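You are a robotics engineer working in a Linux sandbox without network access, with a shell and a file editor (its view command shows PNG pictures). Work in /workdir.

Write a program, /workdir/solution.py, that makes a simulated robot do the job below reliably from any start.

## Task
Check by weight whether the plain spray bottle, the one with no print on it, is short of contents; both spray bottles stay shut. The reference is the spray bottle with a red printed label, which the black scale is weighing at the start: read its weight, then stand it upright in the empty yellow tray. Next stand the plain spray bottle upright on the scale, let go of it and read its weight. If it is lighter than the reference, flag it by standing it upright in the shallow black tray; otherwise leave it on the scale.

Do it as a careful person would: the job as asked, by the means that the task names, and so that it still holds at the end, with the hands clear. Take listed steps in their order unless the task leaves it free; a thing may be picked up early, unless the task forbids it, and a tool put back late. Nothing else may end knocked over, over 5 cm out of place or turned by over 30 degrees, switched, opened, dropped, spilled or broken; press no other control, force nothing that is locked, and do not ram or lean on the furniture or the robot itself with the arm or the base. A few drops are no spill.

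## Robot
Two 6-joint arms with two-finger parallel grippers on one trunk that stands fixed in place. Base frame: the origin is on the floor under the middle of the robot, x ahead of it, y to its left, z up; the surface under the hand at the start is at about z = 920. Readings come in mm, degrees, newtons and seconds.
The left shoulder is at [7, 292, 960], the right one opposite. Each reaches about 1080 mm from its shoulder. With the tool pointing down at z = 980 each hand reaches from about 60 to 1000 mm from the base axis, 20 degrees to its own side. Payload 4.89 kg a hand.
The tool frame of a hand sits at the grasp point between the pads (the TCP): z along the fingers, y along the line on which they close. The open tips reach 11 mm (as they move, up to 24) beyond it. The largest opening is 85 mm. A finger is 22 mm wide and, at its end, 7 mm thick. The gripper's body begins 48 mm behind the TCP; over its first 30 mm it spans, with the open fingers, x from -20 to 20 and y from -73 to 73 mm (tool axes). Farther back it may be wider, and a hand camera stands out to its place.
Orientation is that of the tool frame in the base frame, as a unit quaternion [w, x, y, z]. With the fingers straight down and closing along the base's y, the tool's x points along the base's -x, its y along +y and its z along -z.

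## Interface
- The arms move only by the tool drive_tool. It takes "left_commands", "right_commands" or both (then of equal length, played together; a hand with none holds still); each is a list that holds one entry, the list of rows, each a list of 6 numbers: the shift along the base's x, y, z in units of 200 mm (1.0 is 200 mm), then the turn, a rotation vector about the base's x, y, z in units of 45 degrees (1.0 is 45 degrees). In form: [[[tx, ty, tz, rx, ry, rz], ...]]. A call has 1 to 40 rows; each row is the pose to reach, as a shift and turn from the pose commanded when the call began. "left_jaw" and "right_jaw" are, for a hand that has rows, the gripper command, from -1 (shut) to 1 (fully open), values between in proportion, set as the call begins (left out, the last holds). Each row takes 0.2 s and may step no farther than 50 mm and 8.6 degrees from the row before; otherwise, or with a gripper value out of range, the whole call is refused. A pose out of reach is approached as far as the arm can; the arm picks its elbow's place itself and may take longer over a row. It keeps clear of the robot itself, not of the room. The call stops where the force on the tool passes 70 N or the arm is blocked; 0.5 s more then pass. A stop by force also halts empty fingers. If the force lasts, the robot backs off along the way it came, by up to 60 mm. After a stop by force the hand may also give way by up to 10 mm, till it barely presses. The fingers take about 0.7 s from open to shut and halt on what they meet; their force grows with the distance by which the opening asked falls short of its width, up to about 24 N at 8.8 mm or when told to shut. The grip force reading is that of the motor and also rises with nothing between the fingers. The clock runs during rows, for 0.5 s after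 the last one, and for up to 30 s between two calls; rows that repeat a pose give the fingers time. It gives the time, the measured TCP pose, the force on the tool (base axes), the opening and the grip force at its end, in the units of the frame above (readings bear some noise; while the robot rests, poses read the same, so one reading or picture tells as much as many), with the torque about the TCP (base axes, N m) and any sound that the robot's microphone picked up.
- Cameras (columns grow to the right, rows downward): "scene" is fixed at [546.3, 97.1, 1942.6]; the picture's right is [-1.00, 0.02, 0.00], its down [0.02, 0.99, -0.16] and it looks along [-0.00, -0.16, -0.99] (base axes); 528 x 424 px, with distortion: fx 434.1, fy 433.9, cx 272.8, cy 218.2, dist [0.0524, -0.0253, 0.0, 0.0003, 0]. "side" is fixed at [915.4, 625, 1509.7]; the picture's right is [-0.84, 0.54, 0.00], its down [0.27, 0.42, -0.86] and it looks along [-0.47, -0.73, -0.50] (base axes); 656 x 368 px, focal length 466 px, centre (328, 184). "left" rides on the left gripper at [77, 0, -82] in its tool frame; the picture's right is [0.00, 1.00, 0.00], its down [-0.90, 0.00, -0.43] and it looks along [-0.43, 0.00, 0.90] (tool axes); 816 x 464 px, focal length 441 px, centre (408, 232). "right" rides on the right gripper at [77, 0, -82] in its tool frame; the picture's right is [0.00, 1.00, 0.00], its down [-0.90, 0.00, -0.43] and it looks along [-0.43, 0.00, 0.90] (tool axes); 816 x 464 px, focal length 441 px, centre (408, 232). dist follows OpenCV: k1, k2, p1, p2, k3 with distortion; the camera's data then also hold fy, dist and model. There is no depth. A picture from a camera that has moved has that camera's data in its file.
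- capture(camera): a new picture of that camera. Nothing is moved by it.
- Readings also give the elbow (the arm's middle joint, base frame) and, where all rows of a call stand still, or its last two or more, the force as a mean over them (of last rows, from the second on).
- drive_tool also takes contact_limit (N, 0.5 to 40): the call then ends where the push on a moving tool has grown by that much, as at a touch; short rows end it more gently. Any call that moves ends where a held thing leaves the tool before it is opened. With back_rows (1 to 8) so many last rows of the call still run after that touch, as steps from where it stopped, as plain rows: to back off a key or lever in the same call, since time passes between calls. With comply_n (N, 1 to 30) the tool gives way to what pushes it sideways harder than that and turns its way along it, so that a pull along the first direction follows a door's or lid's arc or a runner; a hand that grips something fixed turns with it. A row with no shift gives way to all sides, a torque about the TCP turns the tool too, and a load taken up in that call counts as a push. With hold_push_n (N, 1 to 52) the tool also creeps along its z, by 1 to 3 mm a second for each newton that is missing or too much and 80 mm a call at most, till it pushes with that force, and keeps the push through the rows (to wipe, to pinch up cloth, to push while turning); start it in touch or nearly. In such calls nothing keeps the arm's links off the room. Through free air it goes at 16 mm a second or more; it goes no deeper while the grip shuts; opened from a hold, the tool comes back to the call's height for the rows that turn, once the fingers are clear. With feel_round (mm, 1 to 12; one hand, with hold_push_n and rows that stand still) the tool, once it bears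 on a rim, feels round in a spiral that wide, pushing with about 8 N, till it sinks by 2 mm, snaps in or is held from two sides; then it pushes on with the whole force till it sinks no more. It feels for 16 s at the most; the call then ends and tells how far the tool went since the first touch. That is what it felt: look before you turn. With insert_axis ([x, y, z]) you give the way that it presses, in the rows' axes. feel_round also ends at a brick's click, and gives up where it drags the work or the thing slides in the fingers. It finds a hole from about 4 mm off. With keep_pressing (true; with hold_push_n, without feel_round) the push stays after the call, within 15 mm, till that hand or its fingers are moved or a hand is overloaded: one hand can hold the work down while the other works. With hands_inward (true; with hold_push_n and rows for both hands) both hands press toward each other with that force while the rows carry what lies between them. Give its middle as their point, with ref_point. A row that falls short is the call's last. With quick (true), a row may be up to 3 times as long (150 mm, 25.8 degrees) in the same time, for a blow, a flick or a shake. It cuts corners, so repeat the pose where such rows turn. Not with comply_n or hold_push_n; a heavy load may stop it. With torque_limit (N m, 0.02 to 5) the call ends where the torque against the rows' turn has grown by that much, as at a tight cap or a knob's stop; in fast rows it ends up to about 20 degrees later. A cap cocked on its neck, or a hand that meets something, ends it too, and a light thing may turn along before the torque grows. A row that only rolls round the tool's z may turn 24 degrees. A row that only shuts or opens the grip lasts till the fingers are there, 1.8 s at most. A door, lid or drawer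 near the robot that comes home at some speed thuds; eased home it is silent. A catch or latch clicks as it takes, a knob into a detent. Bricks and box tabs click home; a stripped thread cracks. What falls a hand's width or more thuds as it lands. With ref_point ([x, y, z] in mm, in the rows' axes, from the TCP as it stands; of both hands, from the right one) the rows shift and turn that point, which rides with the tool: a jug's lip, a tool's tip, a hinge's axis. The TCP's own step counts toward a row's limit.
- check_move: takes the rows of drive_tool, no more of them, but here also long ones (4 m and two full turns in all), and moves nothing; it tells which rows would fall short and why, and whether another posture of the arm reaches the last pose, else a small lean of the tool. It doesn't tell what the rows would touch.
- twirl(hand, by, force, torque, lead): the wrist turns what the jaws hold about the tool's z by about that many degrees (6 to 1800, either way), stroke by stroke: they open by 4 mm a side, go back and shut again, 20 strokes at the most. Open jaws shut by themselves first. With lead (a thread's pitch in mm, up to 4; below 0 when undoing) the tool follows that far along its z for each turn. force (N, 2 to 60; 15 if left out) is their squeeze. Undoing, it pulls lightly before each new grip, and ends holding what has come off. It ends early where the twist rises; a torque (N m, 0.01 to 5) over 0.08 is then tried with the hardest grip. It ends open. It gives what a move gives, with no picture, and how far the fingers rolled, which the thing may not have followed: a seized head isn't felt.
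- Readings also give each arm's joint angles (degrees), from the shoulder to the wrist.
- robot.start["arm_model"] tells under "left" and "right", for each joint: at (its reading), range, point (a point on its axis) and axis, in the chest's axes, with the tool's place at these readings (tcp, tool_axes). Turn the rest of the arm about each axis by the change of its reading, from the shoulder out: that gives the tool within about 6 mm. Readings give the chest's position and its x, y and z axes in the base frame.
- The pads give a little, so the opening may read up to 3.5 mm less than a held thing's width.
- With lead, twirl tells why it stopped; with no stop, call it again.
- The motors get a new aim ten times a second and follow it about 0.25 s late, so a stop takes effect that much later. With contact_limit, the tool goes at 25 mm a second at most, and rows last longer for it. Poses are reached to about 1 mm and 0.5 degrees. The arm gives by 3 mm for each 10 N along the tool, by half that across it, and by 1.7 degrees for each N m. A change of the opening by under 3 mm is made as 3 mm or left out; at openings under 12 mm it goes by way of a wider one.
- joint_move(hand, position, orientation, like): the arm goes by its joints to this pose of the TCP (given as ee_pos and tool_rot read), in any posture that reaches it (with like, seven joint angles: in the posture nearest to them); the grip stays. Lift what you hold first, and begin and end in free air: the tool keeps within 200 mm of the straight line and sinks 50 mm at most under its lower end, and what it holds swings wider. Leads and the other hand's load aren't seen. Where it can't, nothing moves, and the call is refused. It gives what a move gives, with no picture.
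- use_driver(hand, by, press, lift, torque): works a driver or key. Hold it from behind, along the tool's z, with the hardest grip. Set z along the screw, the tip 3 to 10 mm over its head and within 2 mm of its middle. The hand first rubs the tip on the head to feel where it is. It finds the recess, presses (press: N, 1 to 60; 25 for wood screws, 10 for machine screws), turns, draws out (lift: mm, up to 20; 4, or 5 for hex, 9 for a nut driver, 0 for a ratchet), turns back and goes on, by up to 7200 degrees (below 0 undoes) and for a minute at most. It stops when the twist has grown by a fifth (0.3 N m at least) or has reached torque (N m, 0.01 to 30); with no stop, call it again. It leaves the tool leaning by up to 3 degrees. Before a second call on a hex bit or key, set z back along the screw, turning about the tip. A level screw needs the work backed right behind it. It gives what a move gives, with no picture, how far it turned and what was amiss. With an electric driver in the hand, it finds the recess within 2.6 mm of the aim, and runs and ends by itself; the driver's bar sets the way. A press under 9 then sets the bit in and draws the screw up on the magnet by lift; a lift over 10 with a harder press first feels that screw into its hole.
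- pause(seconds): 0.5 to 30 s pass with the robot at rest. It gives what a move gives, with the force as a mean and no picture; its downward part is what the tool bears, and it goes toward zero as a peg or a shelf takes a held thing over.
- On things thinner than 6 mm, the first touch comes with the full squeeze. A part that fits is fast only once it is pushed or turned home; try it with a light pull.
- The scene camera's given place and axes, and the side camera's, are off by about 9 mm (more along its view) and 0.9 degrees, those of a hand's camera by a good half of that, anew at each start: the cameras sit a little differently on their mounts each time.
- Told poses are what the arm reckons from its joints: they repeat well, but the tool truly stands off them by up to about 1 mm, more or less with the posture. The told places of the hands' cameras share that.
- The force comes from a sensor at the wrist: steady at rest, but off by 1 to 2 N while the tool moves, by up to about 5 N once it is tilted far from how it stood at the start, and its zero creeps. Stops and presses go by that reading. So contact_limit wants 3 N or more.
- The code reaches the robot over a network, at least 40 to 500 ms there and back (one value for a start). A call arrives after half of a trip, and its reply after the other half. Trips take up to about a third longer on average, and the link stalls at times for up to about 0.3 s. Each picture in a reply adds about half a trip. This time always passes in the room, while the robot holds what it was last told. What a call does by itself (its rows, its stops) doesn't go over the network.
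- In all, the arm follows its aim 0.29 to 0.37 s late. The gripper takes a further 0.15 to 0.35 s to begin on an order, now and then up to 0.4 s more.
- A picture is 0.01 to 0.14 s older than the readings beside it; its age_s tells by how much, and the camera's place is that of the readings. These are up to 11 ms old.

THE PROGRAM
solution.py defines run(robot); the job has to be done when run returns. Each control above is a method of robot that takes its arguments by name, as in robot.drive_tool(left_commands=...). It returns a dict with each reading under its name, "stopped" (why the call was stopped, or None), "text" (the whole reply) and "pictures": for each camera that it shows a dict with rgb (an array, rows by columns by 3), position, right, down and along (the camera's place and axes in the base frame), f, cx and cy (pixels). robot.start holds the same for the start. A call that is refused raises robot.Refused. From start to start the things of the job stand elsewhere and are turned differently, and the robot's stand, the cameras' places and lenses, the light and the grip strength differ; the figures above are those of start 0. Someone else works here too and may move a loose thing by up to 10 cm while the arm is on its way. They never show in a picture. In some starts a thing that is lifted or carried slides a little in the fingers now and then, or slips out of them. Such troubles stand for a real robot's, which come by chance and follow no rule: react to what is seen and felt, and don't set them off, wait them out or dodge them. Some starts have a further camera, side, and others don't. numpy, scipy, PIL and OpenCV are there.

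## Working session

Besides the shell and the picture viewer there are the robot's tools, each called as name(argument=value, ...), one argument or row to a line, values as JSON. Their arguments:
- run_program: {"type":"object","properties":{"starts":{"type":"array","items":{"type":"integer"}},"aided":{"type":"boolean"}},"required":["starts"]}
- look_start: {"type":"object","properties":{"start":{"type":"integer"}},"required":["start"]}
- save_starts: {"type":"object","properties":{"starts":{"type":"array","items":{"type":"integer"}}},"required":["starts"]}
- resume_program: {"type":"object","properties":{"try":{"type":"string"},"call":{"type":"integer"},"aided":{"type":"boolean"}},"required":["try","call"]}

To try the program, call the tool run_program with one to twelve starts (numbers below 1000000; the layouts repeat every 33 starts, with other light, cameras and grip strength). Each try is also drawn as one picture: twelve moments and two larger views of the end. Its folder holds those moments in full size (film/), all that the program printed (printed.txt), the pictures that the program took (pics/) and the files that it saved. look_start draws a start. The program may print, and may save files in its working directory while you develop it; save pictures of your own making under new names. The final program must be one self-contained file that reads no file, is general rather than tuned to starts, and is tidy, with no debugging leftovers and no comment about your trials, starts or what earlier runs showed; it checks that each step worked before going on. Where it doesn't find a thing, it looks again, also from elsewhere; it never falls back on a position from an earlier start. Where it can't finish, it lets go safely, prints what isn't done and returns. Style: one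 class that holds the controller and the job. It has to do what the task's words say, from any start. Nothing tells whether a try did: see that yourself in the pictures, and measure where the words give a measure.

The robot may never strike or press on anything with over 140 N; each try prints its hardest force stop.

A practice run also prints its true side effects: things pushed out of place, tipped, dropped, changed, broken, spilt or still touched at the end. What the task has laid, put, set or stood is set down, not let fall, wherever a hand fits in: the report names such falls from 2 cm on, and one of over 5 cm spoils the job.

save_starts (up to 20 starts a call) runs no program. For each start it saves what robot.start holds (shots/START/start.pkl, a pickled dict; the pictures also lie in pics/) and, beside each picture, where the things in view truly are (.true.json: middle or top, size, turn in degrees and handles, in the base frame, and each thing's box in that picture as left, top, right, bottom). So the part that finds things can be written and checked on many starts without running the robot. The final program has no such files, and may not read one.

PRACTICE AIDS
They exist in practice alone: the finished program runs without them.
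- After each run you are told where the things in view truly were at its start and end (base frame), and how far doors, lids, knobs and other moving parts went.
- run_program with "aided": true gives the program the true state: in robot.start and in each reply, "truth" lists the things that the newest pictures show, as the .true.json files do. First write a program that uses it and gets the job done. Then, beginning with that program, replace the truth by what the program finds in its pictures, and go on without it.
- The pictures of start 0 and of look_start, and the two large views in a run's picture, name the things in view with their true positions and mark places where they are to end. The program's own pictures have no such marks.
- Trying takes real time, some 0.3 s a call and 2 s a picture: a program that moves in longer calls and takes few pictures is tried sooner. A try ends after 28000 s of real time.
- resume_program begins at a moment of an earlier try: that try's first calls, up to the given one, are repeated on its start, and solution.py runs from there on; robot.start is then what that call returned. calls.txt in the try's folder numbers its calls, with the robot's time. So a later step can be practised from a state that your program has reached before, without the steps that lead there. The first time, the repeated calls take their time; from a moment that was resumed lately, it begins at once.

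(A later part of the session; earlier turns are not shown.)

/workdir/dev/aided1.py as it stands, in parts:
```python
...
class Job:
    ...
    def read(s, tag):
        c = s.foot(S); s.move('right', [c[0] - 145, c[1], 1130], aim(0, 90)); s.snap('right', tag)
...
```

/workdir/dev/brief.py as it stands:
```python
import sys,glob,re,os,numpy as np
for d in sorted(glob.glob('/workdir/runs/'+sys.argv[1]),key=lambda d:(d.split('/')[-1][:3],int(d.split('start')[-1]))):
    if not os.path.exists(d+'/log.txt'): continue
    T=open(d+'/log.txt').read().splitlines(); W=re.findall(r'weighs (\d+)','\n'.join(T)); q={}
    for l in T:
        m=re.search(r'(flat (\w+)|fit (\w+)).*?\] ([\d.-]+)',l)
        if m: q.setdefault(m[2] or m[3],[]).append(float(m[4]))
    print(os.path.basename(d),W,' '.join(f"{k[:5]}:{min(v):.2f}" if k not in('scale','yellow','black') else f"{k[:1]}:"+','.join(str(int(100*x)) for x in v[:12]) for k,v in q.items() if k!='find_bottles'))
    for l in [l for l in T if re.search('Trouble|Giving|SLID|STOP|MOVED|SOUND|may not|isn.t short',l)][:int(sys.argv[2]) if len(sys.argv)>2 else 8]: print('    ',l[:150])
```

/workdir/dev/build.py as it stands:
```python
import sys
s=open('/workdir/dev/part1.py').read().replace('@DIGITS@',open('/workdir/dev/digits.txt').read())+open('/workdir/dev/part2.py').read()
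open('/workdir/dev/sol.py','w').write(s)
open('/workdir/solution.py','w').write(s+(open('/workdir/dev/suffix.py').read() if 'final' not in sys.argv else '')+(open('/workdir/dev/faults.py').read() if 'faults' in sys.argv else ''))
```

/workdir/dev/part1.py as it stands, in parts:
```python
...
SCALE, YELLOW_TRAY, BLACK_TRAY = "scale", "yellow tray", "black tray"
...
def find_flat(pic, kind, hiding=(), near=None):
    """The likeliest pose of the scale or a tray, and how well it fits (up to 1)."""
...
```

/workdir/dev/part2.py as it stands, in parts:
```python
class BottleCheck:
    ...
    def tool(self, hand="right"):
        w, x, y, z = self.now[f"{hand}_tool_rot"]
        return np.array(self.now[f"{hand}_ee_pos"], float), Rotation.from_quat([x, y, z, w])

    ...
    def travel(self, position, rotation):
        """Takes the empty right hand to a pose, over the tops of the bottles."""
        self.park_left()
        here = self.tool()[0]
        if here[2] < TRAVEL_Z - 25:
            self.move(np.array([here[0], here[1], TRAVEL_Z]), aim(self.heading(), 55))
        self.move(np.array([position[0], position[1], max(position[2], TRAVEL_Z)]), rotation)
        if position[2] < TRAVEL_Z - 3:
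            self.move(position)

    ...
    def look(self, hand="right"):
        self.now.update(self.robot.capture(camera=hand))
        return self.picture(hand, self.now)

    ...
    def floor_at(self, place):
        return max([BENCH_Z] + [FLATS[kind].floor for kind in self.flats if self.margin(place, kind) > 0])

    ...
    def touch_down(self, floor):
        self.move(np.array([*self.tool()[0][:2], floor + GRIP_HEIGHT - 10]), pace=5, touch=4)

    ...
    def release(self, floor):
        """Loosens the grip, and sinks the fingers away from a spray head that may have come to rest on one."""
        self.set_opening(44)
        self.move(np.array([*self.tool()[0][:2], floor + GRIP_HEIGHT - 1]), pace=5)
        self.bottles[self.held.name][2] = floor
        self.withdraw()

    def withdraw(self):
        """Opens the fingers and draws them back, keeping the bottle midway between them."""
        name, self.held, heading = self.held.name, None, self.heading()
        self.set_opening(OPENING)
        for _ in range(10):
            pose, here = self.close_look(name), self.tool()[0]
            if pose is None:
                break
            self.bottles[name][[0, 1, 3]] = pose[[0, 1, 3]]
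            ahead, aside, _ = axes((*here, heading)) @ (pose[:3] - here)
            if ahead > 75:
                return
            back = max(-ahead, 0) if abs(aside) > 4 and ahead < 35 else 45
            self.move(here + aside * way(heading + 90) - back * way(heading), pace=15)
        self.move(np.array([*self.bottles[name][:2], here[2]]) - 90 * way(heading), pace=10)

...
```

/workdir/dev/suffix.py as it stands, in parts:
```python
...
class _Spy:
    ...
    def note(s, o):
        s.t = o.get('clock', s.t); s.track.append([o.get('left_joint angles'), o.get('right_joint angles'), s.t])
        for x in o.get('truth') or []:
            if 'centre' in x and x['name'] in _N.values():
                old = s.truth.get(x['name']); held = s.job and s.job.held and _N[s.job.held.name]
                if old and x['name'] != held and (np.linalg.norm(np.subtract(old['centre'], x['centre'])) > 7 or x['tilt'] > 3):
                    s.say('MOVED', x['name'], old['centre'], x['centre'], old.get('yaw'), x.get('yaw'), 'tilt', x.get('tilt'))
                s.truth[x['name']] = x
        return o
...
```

```bash
cd /workdir/dev; for s in 15 29; do echo == $s; grep -vE "find_bottles" ../runs/014_start$s/log.txt | awk '$1>=28' | grep -E "PRINT|SLID|STOP|MOVED|SOUND|check_hold|withdraw" | cut -c1-135 | tail -26; done
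```

```text
== 15
 34  50.8 PRINT FAULT lift
 34  50.8 PRINT Trouble: fault after lift.
 80 117.0 PRINT FAULT moved plain bottle
 80 117.0 PRINT FAULT dir 179.58
 86 127.2 PRINT FAULT lost
 87 128.2 PRINT Trouble: the plain bottle isn't where it was.
111 164.5 PRINT FAULT down
111 164.5 PRINT Trouble: fault before set down.
119 184.6 PRINT FAULT blind
120 193.4 MOVED plain spray bottle [834.0, -135.0, 1034.0] [576.0, -256.0, 1042.0] -98.0 -67.0 tilt 34
120 193.4 MOVED draining tray [558.0, -121.0, 932.0] [524.0, -120.0, 932.0] 89.0 67.0 tilt 0
121 194.6 MOVED plain spray bottle [576.0, -256.0, 1042.0] [521.0, -309.0, 1103.0] -67.0 -85.0 tilt 6
121 194.6 STOP stopped in row 3 (right hand): the held thing left the tool; the commanded pose is now the measured one
121 194.6 PRINT Giving up: the right arm was stopped in row 3 (right hand): the held thing left the tool; the commanded pose is now the
122 195.7 MOVED plain spray bottle [521.0, -309.0, 1103.0] [545.0, -270.0, 1167.0] -85.0 -103.0 tilt 19
== 29
126 192.2 MOVED plain spray bottle [456.0, -135.0, 980.0] [456.0, -135.0, 980.0] -18.0 -18.0 tilt 91
127 194.1 MOVED plain spray bottle [456.0, -135.0, 980.0] [456.0, -135.0, 980.0] -18.0 -18.0 tilt 91
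128 194.1 MOVED plain spray bottle [456.0, -135.0, 980.0] [456.0, -135.0, 980.0] -18.0 -18.0 tilt 91
129 196.3 MOVED plain spray bottle [456.0, -135.0, 980.0] [456.0, -135.0, 980.0] -18.0 -18.0 tilt 91
130 196.3 MOVED plain spray bottle [456.0, -135.0, 980.0] [456.0, -135.0, 980.0] -18.0 -18.0 tilt 91
131 198.8 MOVED plain spray bottle [456.0, -135.0, 980.0] [456.0, -135.0, 980.0] -18.0 -18.0 tilt 91
132 198.8 MOVED plain spray bottle [456.0, -135.0, 980.0] [456.0, -135.0, 980.0] -18.0 -18.0 tilt 91
133 201.6 MOVED plain spray bottle [456.0, -135.0, 980.0] [456.0, -135.0, 980.0] -18.0 -18.0 tilt 91
134 201.6 MOVED plain spray bottle [456.0, -135.0, 980.0] [456.0, -135.0, 980.0] -18.0 -18.0 tilt 91
135 204.9 MOVED plain spray bottle [456.0, -135.0, 980.0] [456.0, -135.0, 980.0] -18.0 -18.0 tilt 91
136 204.9 MOVED plain spray bottle [456.0, -135.0, 980.0] [456.0, -135.0, 980.0] -18.0 -18.0 tilt 91
137 207.9 MOVED plain spray bottle [456.0, -135.0, 980.0] [456.0, -135.0, 980.0] -18.0 -18.0 tilt 91
138 207.9 MOVED plain spray bottle [456.0, -135.0, 980.0] [456.0, -135.0, 980.0] -18.0 -18.0 tilt 91
139 209.9 MOVED plain spray bottle [456.0, -135.0, 980.0] [456.0, -135.0, 980.0] -18.0 -18.0 tilt 91
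140 209.9 MOVED plain spray bottle [456.0, -135.0, 980.0] [456.0, -135.0, 980.0] -18.0 -18.0 tilt 91
141 211.7 MOVED plain spray bottle [456.0, -135.0, 980.0] [456.0, -135.0, 980.0] -18.0 -18.0 tilt 91
142 211.7 MOVED plain spray bottle [456.0, -135.0, 980.0] [456.0, -135.0, 980.0] -18.0 -18.0 tilt 91
143 214.3 MOVED plain spray bottle [456.0, -135.0, 980.0] [456.0, -135.0, 980.0] -18.0 -18.0 tilt 91
144 214.3 MOVED plain spray bottle [456.0, -135.0, 980.0] [456.0, -135.0, 980.0] -18.0 -18.0 tilt 91
145 216.9 MOVED plain spray bottle [456.0, -135.0, 980.0] [456.0, -135.0, 980.0] -18.0 -18.0 tilt 91
146 216.9 MOVED plain spray bottle [456.0, -135.0, 980.0] [456.0, -135.0, 980.0] -18.0 -18.0 tilt 91
147 220.1 MOVED plain spray bottle [456.0, -135.0, 980.0] [456.0, -135.0, 980.0] -18.0 -18.0 tilt 91
148 220.1 MOVED plain spray bottle [456.0, -135.0, 980.0] [456.0, -135.0, 980.0] -18.0 -18.0 tilt 91
149 223.4 MOVED plain spray bottle [456.0, -135.0, 980.0] [456.0, -135.0, 980.0] -18.0 -18.0 tilt 91
150 223.4 MOVED plain spray bottle [456.0, -135.0, 980.0] [456.0, -135.0, 980.0] -18.0 -18.0 tilt 91
150 223.4 PRINT Giving up: the plain bottle isn't to be seen standing. Not done: standing the plain bottle on the scale; reading its we
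```

View /workdir/runs/014_start15/film.png

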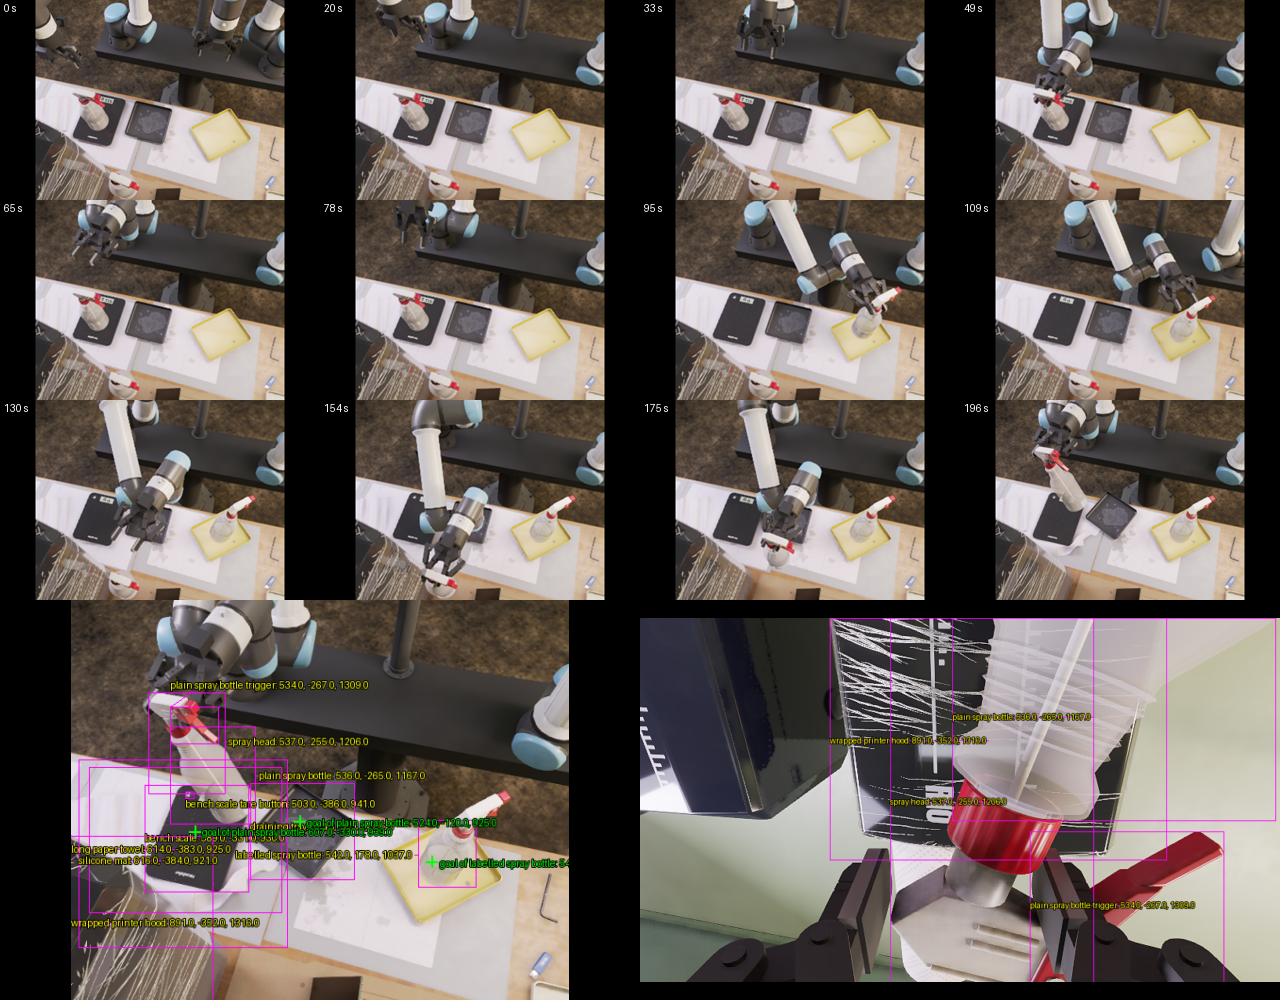

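```bash
cd /workdir/dev; python - <<'E'
def rep(a,b,n=1):
    global s
    assert s.count(a)==n,(a,s.count(a)); s=s.replace(a,b)
s=open('part2.py').read()
rep("        self.bottles[self.held.name][2] = floor\n        self.withdraw()\n","        self.withdraw(floor)\n")
rep('''    def withdraw(self):
        """Opens the fingers and draws them back, keeping the bottle midway between them."""
        name, self.held, heading = self.held.name, None, self.heading()
''','''    def withdraw(self, floor):
        """Opens the fingers and draws them back, keeping the bottle midway between them."""
        name, heading = self.held.name, self.heading()
        self.bottles[name] = np.array([*self.tool()[0][:2], floor, heading + self.held.nozzle])
        self.held = None
''')
rep('''            here = self.tool()[0]
            self.touch_down(self.floor_at(here))
            self.release(self.floor_at(here))
        elif held:
            self.withdraw()
''','''            floor = self.floor_at(self.tool()[0])
            self.touch_down(floor)
            self.release(floor)
        elif held:
            self.withdraw(self.floor_at(self.tool()[0]))
''')
open('part2.py','w').write(s)
s=open('suffix.py').read()
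rep("> 7 or x['tilt'] > 3)","> 7 or abs(x['tilt'] - old['tilt']) > 3)")
open('suffix.py','w').write(s)
E
python build.py faults; python -c "import sol"
```

```text
(no output)
```

run_program(
  starts=[15,29,22],
  aided=true,
)

```text
start 15: the program ran to its end; ended at 373 s after 248 calls; force stops 0; side effects: none; picture: runs/015_start15/film.png
truly, at the start (base frame, mm): labelled spray bottle middle [608.0, -326.0, 1049.0], turned -92.0 degrees; finished parts tray top [544.0, 181.0, 925.0], turned 131.0 degrees; plain spray bottle middle [833.0, -134.0, 1034.0], turned -98.0 degrees; bench scale pan top [608.0, -330.0, 939.0], turned -90.0 degrees; draining tray top [558.0, -121.0, 925.0], turned 89.0 degrees; spray head middle [609.0, -303.0, 1083.0], turned -92.0 degrees; labelled spray bottle trigger middle [609.0, -279.0, 1184.0], turned to -0.0 degrees (shut 0.0, open 20.0); bench scale tare button middle [503.0, -384.0, 941.0], slid to -0.0 (shut 0.0, open 2.0); bench scale middle [590.0, -330.0, 930.0], turned -90.0 degrees; long paper towel middle [620.0, -381.0, 923.0], its own corners [[488.0, -143.0, 923.0], [468.0, -607.0, 923.0], [753.0, -617.0, 923.0], [773.0, -157.0, 923.0]], 100% lying open; silicone mat middle [616.0, -384.0, 921.0], its own corners [[471.0, -129.0, 921.0], [454.0, -627.0, 921.0], [761.0, -637.0, 921.0], [779.0, -141.0, 921.0]], 100% lying open; wrapped printer print key middle [773.0, -434.0, 993.0], slid to -0.0 (shut 0.0, open 2.0); wrapped printer arm key middle [776.0, -455.0, 993.0], slid to -0.0 (shut 0.0, open 2.0); finished parts tray middle [544.0, 181.0, 933.0], turned 131.0 degrees; wrapped printer confirm key middle [778.0, -475.0, 993.0], slid to -0.0 (shut 0.0, open 2.0); creased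 paper towel middle [624.0, -562.0, 928.0], its own corners [[519.0, -497.0, 923.0], [580.0, -680.0, 928.0], [730.0, -625.0, 923.0], [671.0, -448.0, 926.0]], 96% lying open
truly, at the end (base frame, mm): labelled spray bottle middle [543.0, 175.0, 1037.0], turned -48.0 degrees; finished parts tray top [546.0, 179.0, 925.0], turned 131.0 degrees; plain spray bottle middle [556.0, -128.0, 1037.0], turned -76.0 degrees; bench scale pan top [608.0, -329.0, 939.0], turned -90.0 degrees; draining tray top [562.0, -124.0, 925.0], turned 88.0 degrees; plain spray bottle trigger middle [546.0, -85.0, 1172.0], turned to -0.0 degrees (shut 0.0, open 20.0); labelled spray bottle trigger middle [513.0, 209.0, 1172.0], turned to -0.0 degrees (shut 0.0, open 20.0); spray head middle [528.0, 192.0, 1071.0], turned -48.0 degrees; spray head middle [551.0, -106.0, 1071.0], turned -76.0 degrees
truly, parts that move: labelled spray bottle trigger turns from 0 (shut) to 20 (open) degrees: -0 at the start, -0 to -0 on the way, -0 at the end; bench scale tare button slides from 0 (shut) to 2 (open) mm: -0 at the start, -0 to -0 on the way, -0 at the end; wrapped printer print key slides from 0 (shut) to 2 (open) mm: -0 at the start, -0 to -0 on the way, -0 at the end; wrapped printer arm key slides from 0 (shut) to 2 (open) mm: -0 at the start, -0 to -0 on the way, -0 at the end; wrapped printer confirm key slides from 0 (shut) to 2 (open) mm: -0 at the start, -0 to -0 on the way, -0 at the end; wrapped printer hood turns from 0 (shut) to 84 (open) degrees: -0 at the start, -0 to -0 on the way, -0 at the end; plain spray bottle trigger turns from 0 (shut) to 20 (open) degrees: -0 at the start, -0 to -0 on the way, -0 at the end

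start 29: the program ran to its end; ended at 356 s after 243 calls; force stops 0; side effects: none; picture: runs/015_start29/film.png
truly, at the start (base frame, mm): labelled spray bottle middle [456.0, -175.0, 1049.0], turned -92.0 degrees; finished parts tray top [421.0, 299.0, 925.0], turned -83.0 degrees; plain spray bottle middle [683.0, 16.0, 1034.0], turned -98.0 degrees; bench scale pan top [458.0, -179.0, 939.0], turned -90.0 degrees; draining tray top [418.0, 16.0, 925.0], turned -94.0 degrees; spray head middle [457.0, -152.0, 1083.0], turned -92.0 degrees; labelled spray bottle trigger middle [458.0, -128.0, 1184.0], turned to -0.0 degrees (shut 0.0, open 20.0); wrapped printer hood middle [741.0, -202.0, 1316.0], turned to -0.0 degrees (shut 0.0, open 84.0); wrapped printer print key middle [623.0, -284.0, 993.0], slid to -0.0 (shut 0.0, open 2.0); wrapped printer arm key middle [626.0, -304.0, 993.0], slid to -0.0 (shut 0.0, open 2.0); wrapped printer confirm key middle [628.0, -325.0, 993.0], slid to -0.0 (shut 0.0, open 2.0); plain spray bottle trigger middle [689.0, 60.0, 1169.0], turned to -0.0 degrees (shut 0.0, open 20.0); spray head middle [686.0, 38.0, 1068.0], turned -98.0 degrees; long paper towel middle [470.0, -231.0, 923.0], its own corners [[338.0, 7.0, 923.0], [318.0, -457.0, 923.0], [603.0, -468.0, 923.0], [622.0, -6.0, 923.0]], 100% lying open; silicone mat middle [466.0, -234.0, 921.0], its own corners [[321.0, 21.0, 921.0], [304.0, -477.0, 921.0], [611.0, -487.0, 921.0], [629.0, 9.0, 921.0]], 100% lying open; bench scale middle [440.0, -179.0, 930.0], turned -90.0 degrees
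truly, at the end (base frame, mm): labelled spray bottle middle [427.0, 302.0, 1037.0], turned -30.0 degrees; finished parts tray top [425.0, 298.0, 925.0], turned -83.0 degrees; plain spray bottle middle [415.0, 17.0, 1037.0], turned -58.0 degrees; bench scale pan top [458.0, -179.0, 939.0], turned -90.0 degrees; draining tray top [416.0, 15.0, 925.0], turned -95.0 degrees; plain spray bottle trigger middle [391.0, 54.0, 1172.0], turned to -0.0 degrees (shut 0.0, open 20.0); spray head middle [403.0, 36.0, 1071.0], turned -58.0 degrees; spray head middle [407.0, 314.0, 1071.0], turned -30.0 degrees; labelled spray bottle trigger middle [388.0, 325.0, 1172.0], turned to -0.0 degrees (shut 0.0, open 20.0); draining tray middle [416.0, 15.0, 932.0], turned -95.0 degrees
truly, parts that move: labelled spray bottle trigger turns from 0 (shut) to 20 (open) degrees: -0 at the start, -0 to -0 on the way, -0 at the end; wrapped printer hood turns from 0 (shut) to 84 (open) degrees: -0 at the start, -0 to -0 on the way, -0 at the end; wrapped printer print key slides from 0 (shut) to 2 (open) mm: -0 at the start, -0 to -0 on the way, -0 at the end; wrapped printer arm key slides from 0 (shut) to 2 (open) mm: -0 at the start, -0 to -0 on the way, -0 at the end; wrapped printer confirm key slides from 0 (shut) to 2 (open) mm: -0 at the start, -0 to -0 on the way, -0 at the end; plain spray bottle trigger turns from 0 (shut) to 20 (open) degrees: -0 at the start, -0 to -0 on the way, -0 at the end; bench scale tare button slides from 0 (shut) to 2 (open) mm: -0 at the start, -0 to -0 on the way, -0 at the end

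start 22: the program ran to its end; ended at 372 s after 248 calls; force stops 0; side effects: none; picture: runs/015_start22/film.png
truly, at the start (base frame, mm): labelled spray bottle middle [559.0, -174.0, 1049.0], turned -93.0 degrees; finished parts tray top [598.0, 243.0, 925.0], turned -153.0 degrees; plain spray bottle middle [783.0, 16.0, 1034.0], turned -98.0 degrees; bench scale pan top [558.0, -179.0, 939.0], turned -90.0 degrees; draining tray top [519.0, 19.0, 925.0], turned -94.0 degrees; spray head middle [560.0, -151.0, 1083.0], turned -93.0 degrees; labelled spray bottle trigger middle [561.0, -127.0, 1184.0], turned to -0.0 degrees (shut 0.0, open 20.0); stained paper towel middle [556.0, 210.0, 923.0], its own corners [[445.0, 369.0, 923.0], [402.0, 94.0, 922.0], [668.0, 52.0, 923.0], [711.0, 327.0, 923.0]], 100% lying open; draining tray middle [519.0, 19.0, 932.0], turned -94.0 degrees; silicone mat middle [568.0, 253.0, 921.0], its own corners [[420.0, 493.0, 921.0], [404.0, 24.0, 921.0], [716.0, 13.0, 921.0], [732.0, 482.0, 921.0]], 100% lying open; finished parts tray middle [598.0, 243.0, 933.0], turned -153.0 degrees; plain spray bottle trigger middle [789.0, 60.0, 1169.0], turned to -0.0 degrees (shut 0.0, open 20.0); spray head middle [786.0, 38.0, 1068.0], turned -98.0 degrees; bench scale tare button middle [453.0, -234.0, 941.0], slid to -0.0 (shut 0.0, open 2.0); bench scale middle [540.0, -179.0, 930.0], turned -90.0 degrees; long paper towel middle [570.0, -231.0, 923.0], its own corners [[438.0, 6.0, 922.0], [418.0, -457.0, 923.0], [703.0, -467.0, 923.0], [722.0, -6.0, 923.0]], 100% lying open
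truly, at the end (base frame, mm): labelled spray bottle middle [611.0, 255.0, 1037.0], turned -41.0 degrees; finished parts tray top [602.0, 250.0, 925.0], turned -153.0 degrees; plain spray bottle middle [523.0, 22.0, 1037.0], turned -65.0 degrees; bench scale pan top [558.0, -179.0, 939.0], turned -90.0 degrees; draining tray top [520.0, 19.0, 925.0], turned -93.0 degrees; plain spray bottle trigger middle [504.0, 62.0, 1172.0], turned to -0.0 degrees (shut 0.0, open 20.0); spray head middle [513.0, 42.0, 1071.0], turned -65.0 degrees; labelled spray bottle trigger middle [577.0, 284.0, 1172.0], turned to -0.0 degrees (shut 0.0, open 20.0); spray head middle [594.0, 270.0, 1071.0], turned -41.0 degrees; draining tray middle [520.0, 19.0, 932.0], turned -93.0 degrees
truly, parts that move: labelled spray bottle trigger turns from 0 (shut) to 20 (open) degrees: -0 at the start, -0 to -0 on the way, -0 at the end; plain spray bottle trigger turns from 0 (shut) to 20 (open) degrees: -0 at the start, -0 to -0 on the way, -0 at the end; bench scale tare button slides from 0 (shut) to 2 (open) mm: -0 at the start, -0 to -0 on the way, -0 at the end; wrapped printer hood turns from 0 (shut) to 84 (open) degrees: -0 at the start, -0 to -0 on the way, -0 at the end; wrapped printer print key slides from 0 (shut) to 2 (open) mm: -0 at the start, -0 to -0 on the way, -0 at the end; wrapped printer arm key slides from 0 (shut) to 2 (open) mm: -0 at the start, -0 to -0 on the way, -0 at the end; wrapped printer confirm key slides from 0 (shut) to 2 (open) mm: -0 at the start, -0 to -0 on the way, -0 at the end
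```

```bash
cd /workdir/dev; for s in 22; do echo == $s; grep -E "PRINT|SLID|STOP|MOVED|SOUND|flat yel" ../runs/015_start$s/log.txt | cut -c1-135 | head -40; done; python kin.py ../runs/015_*; python brief.py '015*' 0
```

```text
== 22
  8   5.2 flat yellow tray [605.0, 247.0, 926.0, 26.0] 0.82 [7.0, 4.0]
  8   5.2 PRINT FAULT dir 168.83
  8   5.2 PRINT FAULT dir 196.87
 19  26.8 PRINT The labelled bottle weighs 654 g.
 19  26.8 PRINT FAULT moved labelled bottle
 19  26.8 PRINT FAULT dir 345.29
 36  50.8 SLID 11.92 tcp z 1193.0 [2.0, 4.8, -121.0] 3
 36  50.8 PRINT FAULT lift
 36  50.8 PRINT Trouble: fault after lift.
 51  69.5 flat yellow tray [603.0, 248.0, 926.0, 27.0] 0.81 [5.0, 5.0]
 68  94.6 flat yellow tray [600.0, 250.0, 926.0, 27.0] 0.9 [2.0, 7.0]
 82 115.2 flat yellow tray [598.0, 246.0, 926.0, 27.0] 0.94 [0.0, 4.0]
 82 115.2 PRINT FAULT moved plain bottle
 82 115.2 PRINT FAULT dir 72.11
 88 125.9 PRINT FAULT lost
 89 126.9 PRINT Trouble: the plain bottle isn't where it was.
113 164.0 PRINT FAULT down
113 164.0 PRINT Trouble: fault before set down.
121 182.7 PRINT FAULT blind
140 212.8 SLID 12.52 tcp z 1193.2 [-0.2, 3.5, -121.2] 2
143 217.6 SLID 12.77 tcp z 1193.3 [0.5, 2.7, -121.3] 2
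148 226.4 SLID 12.8 tcp z 1171.7 [0.9, 2.9, -120.7] 2
170 261.6 PRINT The plain bottle weighs 382 g.
170 261.6 PRINT The plain bottle is short of contents.
191 290.4 PRINT FAULT rim
198 298.6 PRINT Trouble: something is under the plain bottle.
248 371.5 flat yellow tray [603.0, 253.0, 926.0, 27.0] 0.91 [1.0, 3.0]
015_start15 [171.   1.   7.  70.] elbow 145.4 wrist r 276
015_start22 [183.   7.   7.   2.] elbow 140.2 wrist r 279
015_start29 [96.  1.  7. 89.] elbow 152.0 wrist r 201
015_start15 ['511', '238'] s:83,90,90,92,50,93,80,47,92,79,91,83 y:90,32,94,92,90,91 b:94,99,96,92,96,91 close:0.84
015_start22 ['654', '382'] s:75,87,92,87,40,90,79,43,91,79,89,81 y:82,81,90,94,91 b:93,83,92,92,91,95 close:0.86
015_start29 ['653', '376'] s:68,89,89,88,40,86,79,39,91,78,91,82 y:64,97,92,95,96,96 b:92,92,82,93,80,90 close:0.85
```

```bash
cd /workdir/dev; cp faults.py faults1.py; cat > faults.py <<'E'

def inject(job, spy):
    G = globals(); sight, look, read = job.sight_flat, job.look, job.read_scale; n = [0, 0]
    def look2(hand='right'):
        n[0] += 1; pic = look(hand)
        if 2 < n[0] <= 12:
            for kind in (SCALE, YELLOW_TRAY): find_flat(pic, kind)
        return pic
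    def sight2(pic, kind, near=None):
        if n[0] < 12: return False
        return sight(pic, kind, near)
    def read2():
        n[1] += 1; return read() + (400 if n[1] > 1 else 0)
    job.sight_flat, job.look, job.read_scale = sight2, look2, read2
E
python build.py faults; python -c "import sol"
```

```text
(no output)
```

run_program(
  starts=[30,31],
  aided=true,
)

```text
start 30: the program ran to its end; ended at 188 s after 113 calls; force stops 0; side effects: none; picture: runs/016_start30/film.png
truly, at the start (base frame, mm): labelled spray bottle middle [508.0, -226.0, 1049.0], turned -90.0 degrees; finished parts tray top [466.0, 229.0, 925.0], turned 122.0 degrees; plain spray bottle middle [733.0, -34.0, 1034.0], turned -98.0 degrees; draining tray top [515.0, -33.0, 925.0], turned 16.0 degrees; spray head middle [508.0, -203.0, 1083.0], turned -90.0 degrees; labelled spray bottle trigger middle [508.0, -179.0, 1184.0], turned to -0.0 degrees (shut 0.0, open 20.0); bench scale tare button middle [404.0, -284.0, 941.0], slid to -0.0 (shut 0.0, open 2.0); silicone mat middle [518.0, 203.0, 921.0], its own corners [[370.0, 443.0, 921.0], [355.0, -26.0, 921.0], [666.0, -37.0, 921.0], [682.0, 432.0, 921.0]], 100% lying open; finished parts tray middle [466.0, 229.0, 933.0], turned 122.0 degrees; stained paper towel middle [502.0, 159.0, 923.0], its own corners [[374.0, 306.0, 923.0], [361.0, 26.0, 923.0], [630.0, 13.0, 923.0], [644.0, 292.0, 923.0]], 100% lying open; bench scale middle [490.0, -230.0, 930.0], turned -90.0 degrees; plain spray bottle trigger middle [739.0, 10.0, 1169.0], turned to -0.0 degrees (shut 0.0, open 20.0); long paper towel middle [520.0, -281.0, 923.0], its own corners [[388.0, -43.0, 923.0], [368.0, -507.0, 923.0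], [653.0, -518.0, 923.0], [673.0, -56.0, 923.0]], 100% lying open; silicone mat middle [516.0, -284.0, 921.0], its own corners [[371.0, -29.0, 921.0], [354.0, -527.0, 921.0], [661.0, -538.0, 921.0], [679.0, -40.0, 921.0]], 100% lying open; spray head middle [736.0, -12.0, 1068.0], turned -98.0 degrees; creased paper towel middle [525.0, -463.0, 928.0], its own corners [[420.0, -397.0, 923.0], [478.0, -580.0, 929.0], [629.0, -529.0, 923.0], [572.0, -349.0, 928.0]], 96% lying open
truly, at the end (base frame, mm): labelled spray bottle middle [466.0, 233.0, 1037.0], turned -37.0 degrees; finished parts tray top [467.0, 229.0, 925.0], turned 122.0 degrees; plain spray bottle middle [502.0, -218.0, 1049.0], turned -88.0 degrees; bench scale pan top [508.0, -229.0, 939.0], turned -90.0 degrees; draining tray top [515.0, -33.0, 925.0], turned 16.0 degrees; spray head middle [448.0, 247.0, 1071.0], turned -37.0 degrees; labelled spray bottle trigger middle [431.0, 260.0, 1172.0], turned to -0.0 degrees (shut 0.0, open 20.0); plain spray bottle trigger middle [501.0, -171.0, 1183.0], turned to -0.0 degrees (shut 0.0, open 20.0); spray head middle [502.0, -195.0, 1083.0], turned -88.0 degrees
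truly, parts that move: labelled spray bottle trigger turns from 0 (shut) to 20 (open) degrees: -0 at the start, -0 to -0 on the way, -0 at the end; bench scale tare button slides from 0 (shut) to 2 (open) mm: -0 at the start, -0 to -0 on the way, -0 at the end; plain spray bottle trigger turns from 0 (shut) to 20 (open) degrees: -0 at the start, -0 to -0 on the way, -0 at the end; wrapped printer print key slides from 0 (shut) to 2 (open) mm: -0 at the start, -0 to -0 on the way, -0 at the end; wrapped printer arm key slides from 0 (shut) to 2 (open) mm: -0 at the start, -0 to -0 on the way, -0 at the end; wrapped printer confirm key slides from 0 (shut) to 2 (open) mm: -0 at the start, -0 to -0 on the way, -0 at the end; wrapped printer hood turns from 0 (shut) to 84 (open) degrees: -0 at the start, -0 to -0 on the way, -0 at the end

start 31: the program ran to its end; ended at 164 s after 113 calls; force stops 0; side effects: none; picture: runs/016_start31/film.png
truly, at the start (base frame, mm): labelled spray bottle middle [607.0, -176.0, 1049.0], turned -89.0 degrees; finished parts tray top [519.0, 285.0, 925.0], turned 177.0 degrees; plain spray bottle middle [833.0, 16.0, 1034.0], turned -98.0 degrees; bench scale pan top [608.0, -180.0, 939.0], turned -90.0 degrees; draining tray top [609.0, 39.0, 925.0], turned -76.0 degrees; labelled spray bottle trigger middle [607.0, -129.0, 1184.0], turned to -0.0 degrees (shut 0.0, open 20.0); spray head middle [607.0, -153.0, 1083.0], turned -89.0 degrees; finished parts tray middle [519.0, 285.0, 933.0], turned 177.0 degrees; stained paper towel middle [602.0, 210.0, 923.0], its own corners [[475.0, 357.0, 922.0], [460.0, 77.0, 923.0], [729.0, 63.0, 923.0], [744.0, 343.0, 923.0]], 100% lying open; bench scale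 tare button middle [504.0, -235.0, 941.0], slid to -0.0 (shut 0.0, open 2.0); silicone mat middle [618.0, 253.0, 921.0], its own corners [[470.0, 493.0, 921.0], [454.0, 24.0, 921.0], [766.0, 13.0, 921.0], [782.0, 482.0, 921.0]], 100% lying open; draining tray middle [609.0, 39.0, 932.0], turned -76.0 degrees; bench scale middle [590.0, -180.0, 930.0], turned -90.0 degrees; plain spray bottle trigger middle [839.0, 60.0, 1169.0], turned to -0.0 degrees (shut 0.0, open 20.0); spray head middle [836.0, 38.0, 1068.0], turned -98.0 degrees
truly, at the end (base frame, mm): labelled spray bottle middle [523.0, 285.0, 1037.0], turned -33.0 degrees; finished parts tray top [521.0, 285.0, 925.0], turned 177.0 degrees; plain spray bottle middle [606.0, -178.0, 1049.0], turned -88.0 degrees; draining tray top [609.0, 39.0, 925.0], turned -76.0 degrees; spray head middle [504.0, 297.0, 1071.0], turned -33.0 degrees; labelled spray bottle trigger middle [485.0, 309.0, 1172.0], turned to -0.0 degrees (shut 0.0, open 20.0); plain spray bottle trigger middle [604.0, -131.0, 1184.0], turned to -0.0 degrees (shut 0.0, open 20.0); spray head middle [605.0, -155.0, 1083.0], turned -88.0 degrees
truly, parts that move: labelled spray bottle trigger turns from 0 (shut) to 20 (open) degrees: -0 at the start, -0 to -0 on the way, -0 at the end; bench scale tare button slides from 0 (shut) to 2 (open) mm: -0 at the start, -0 to -0 on the way, -0 at the end; plain spray bottle trigger turns from 0 (shut) to 20 (open) degrees: -0 at the start, -0 to -0 on the way, -0 at the end; wrapped printer hood turns from 0 (shut) to 84 (open) degrees: -0 at the start, -0 to -0 on the way, -0 at the end; wrapped printer print key slides from 0 (shut) to 2 (open) mm: -0 at the start, -0 to -0 on the way, -0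 at the end; wrapped printer arm key slides from 0 (shut) to 2 (open) mm: -0 at the start, -0 to -0 on the way, -0 at the end; wrapped printer confirm key slides from 0 (shut) to 2 (open) mm: -0 at the start, -0 to -0 on the way, -0 at the end
```

```bash
cd /workdir/dev; for s in 30 31; do echo == $s; grep -E "PRINT|SLID|STOP|MOVED|SOUND|flat" ../runs/016_start$s/log.txt | awk '$1<31 && $4=="scale" || $1>=28' | sed 's/\.0//g' | cut -c1-100 | head -26; done; python kin.py ../runs/016_*
```

```text
== 30
  7   6.2 flat scale [488, -227, 938, -0] 0.76 [-2, 3]
  8   6.2 flat scale [516, -63, 938, 104] 0.51 [26, 167]
 11  16.3 flat scale [488, -225, 938, 1] 0.74 [-2, 5]
 12  16.3 flat scale [519, -58, 938, 286] 0.51 [29, 172]
 15  26.3 flat scale [489, -227, 938, -0] 0.7 [-1, 3]
 16  26.3 flat scale [488, -225, 938, 5] 0.69 [-2, 5]
 19  34.5 flat scale [488, -228, 938, -1] 0.78 [-2, 2]
 20  34.5 flat scale [488, -227, 938, 2] 0.68 [-2, 3]
 23  43 flat scale [489, -226, 938, 1] 0.69 [-1, 4]
 24  43 flat scale [521, -58, 938, 107] 0.51 [31, 172]
 24  43 flat scale [489, -226, 938, 1] 0.69 [-1, 4]
 30  59.9 flat scale [488, -229, 938, -0] 0.89 [-2, 1]
 32  62.6 flat scale [488, -229, 938, -0] 0.88 [-2, 1]
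 35  67.4 flat scale [487, -227, 938, 0] 0.86 [-3, 3]
 35  67.4 PRINT The labelled bottle weighs 653 g.
 52  94.5 flat yellow tray [462, 237, 926, 122] 0.9 [-4, 8]
 67 116.2 flat yellow tray [464, 229, 926, 122] 0.95 [-3, 0]
 86 146.6 flat scale [487, -218, 938, 1] 0.74 [-3, 12]
103 171.1 flat scale [487, -227, 938, -0] 0.87 [-3, 3]
106 176 flat scale [488, -229, 938, 0] 0.79 [-2, 1]
108 178.7 flat scale [488, -229, 938, -0] 0.8 [-2, 1]
111 183.5 flat scale [487, -227, 938, -0] 0.86 [-3, 3]
111 183.5 PRINT The plain bottle weighs 780 g.
111 183.5 PRINT The plain bottle isn't short and stays on the scale.
113 187.5 flat yellow tray [464, 230, 926, 122] 0.94 [-3, 1]
== 31
  7   4.2 flat scale [587, -180, 938, -1] 0.81 [-3, 0]
  8   4.2 flat scale [599, -178, 938, 1] 0.73 [9, 2]
 11  12.8 flat scale [586, -177, 938, -0] 0.75 [-4, 3]
 12  12.8 flat scale [644, 51, 938, 17] 0.51 [54, 231]
 15  21.6 flat scale [589, -179, 938, -0] 0.8 [-1, 1]
 16  21.6 flat scale [596, -178, 938, 1] 0.73 [6, 2]
 19  28.9 flat scale [588, -179, 938, -0] 0.82 [-2, 1]
 20  28.9 flat scale [598, -175, 938, 2] 0.76 [8, 5]
 23  36.7 flat scale [587, -177, 938, -1] 0.75 [-3, 3]
 24  36.7 flat scale [599, -179, 938, 0] 0.54 [9, 1]
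 24  36.7 flat scale [587, -177, 938, -1] 0.75 [-3, 3]
 30  52.4 flat scale [588, -179, 938, -0] 0.87 [-2, 1]
 32  54.6 flat scale [587, -179, 938, -0] 0.87 [-3, 1]
 35  58.7 flat scale [584, -175, 938, -1] 0.92 [-6, 5]
 35  58.7 PRINT The labelled bottle weighs 640 g.
 52  81.8 flat yellow tray [520, 282, 926, -2] 0.95 [1, -3]
 67 100.2 flat yellow tray [510, 285, 926, 177] 0.86 [-11, -0]
 86 128.2 flat scale [592, -182, 938, 1] 0.85 [2, -2]
103 149.9 flat scale [586, -176, 938, -0] 0.85 [-4, 4]
106 154 flat scale [587, -180, 938, -1] 0.84 [-3, -0]
108 156.3 flat scale [587, -181, 938, -1] 0.84 [-3, -1]
111 160.5 flat scale [586, -174, 938, -0] 0.95 [-4, 6]
111 160.5 PRINT The plain bottle weighs 767 g.
111 160.5 PRINT The plain bottle isn't short and stays on the scale.
113 163.9 flat yellow tray [510, 285, 926, 178] 0.87 [-11, -0]
016_start30 [146.   1.   7. 112.] elbow 149.0 wrist r 233
016_start31 [171.   1.   7.  96.] elbow 134.9 wrist r 288
```

```bash
cd /workdir/dev; python build.py; python -c "import sol"; for n in 122 123 124 125 199 265 332 433 500 621; do echo -n "$n:$((n%33)) "; done
```

```text
122:23 123:24 124:25 125:26 199:1 265:1 332:2 433:4 500:5 621:27 
```

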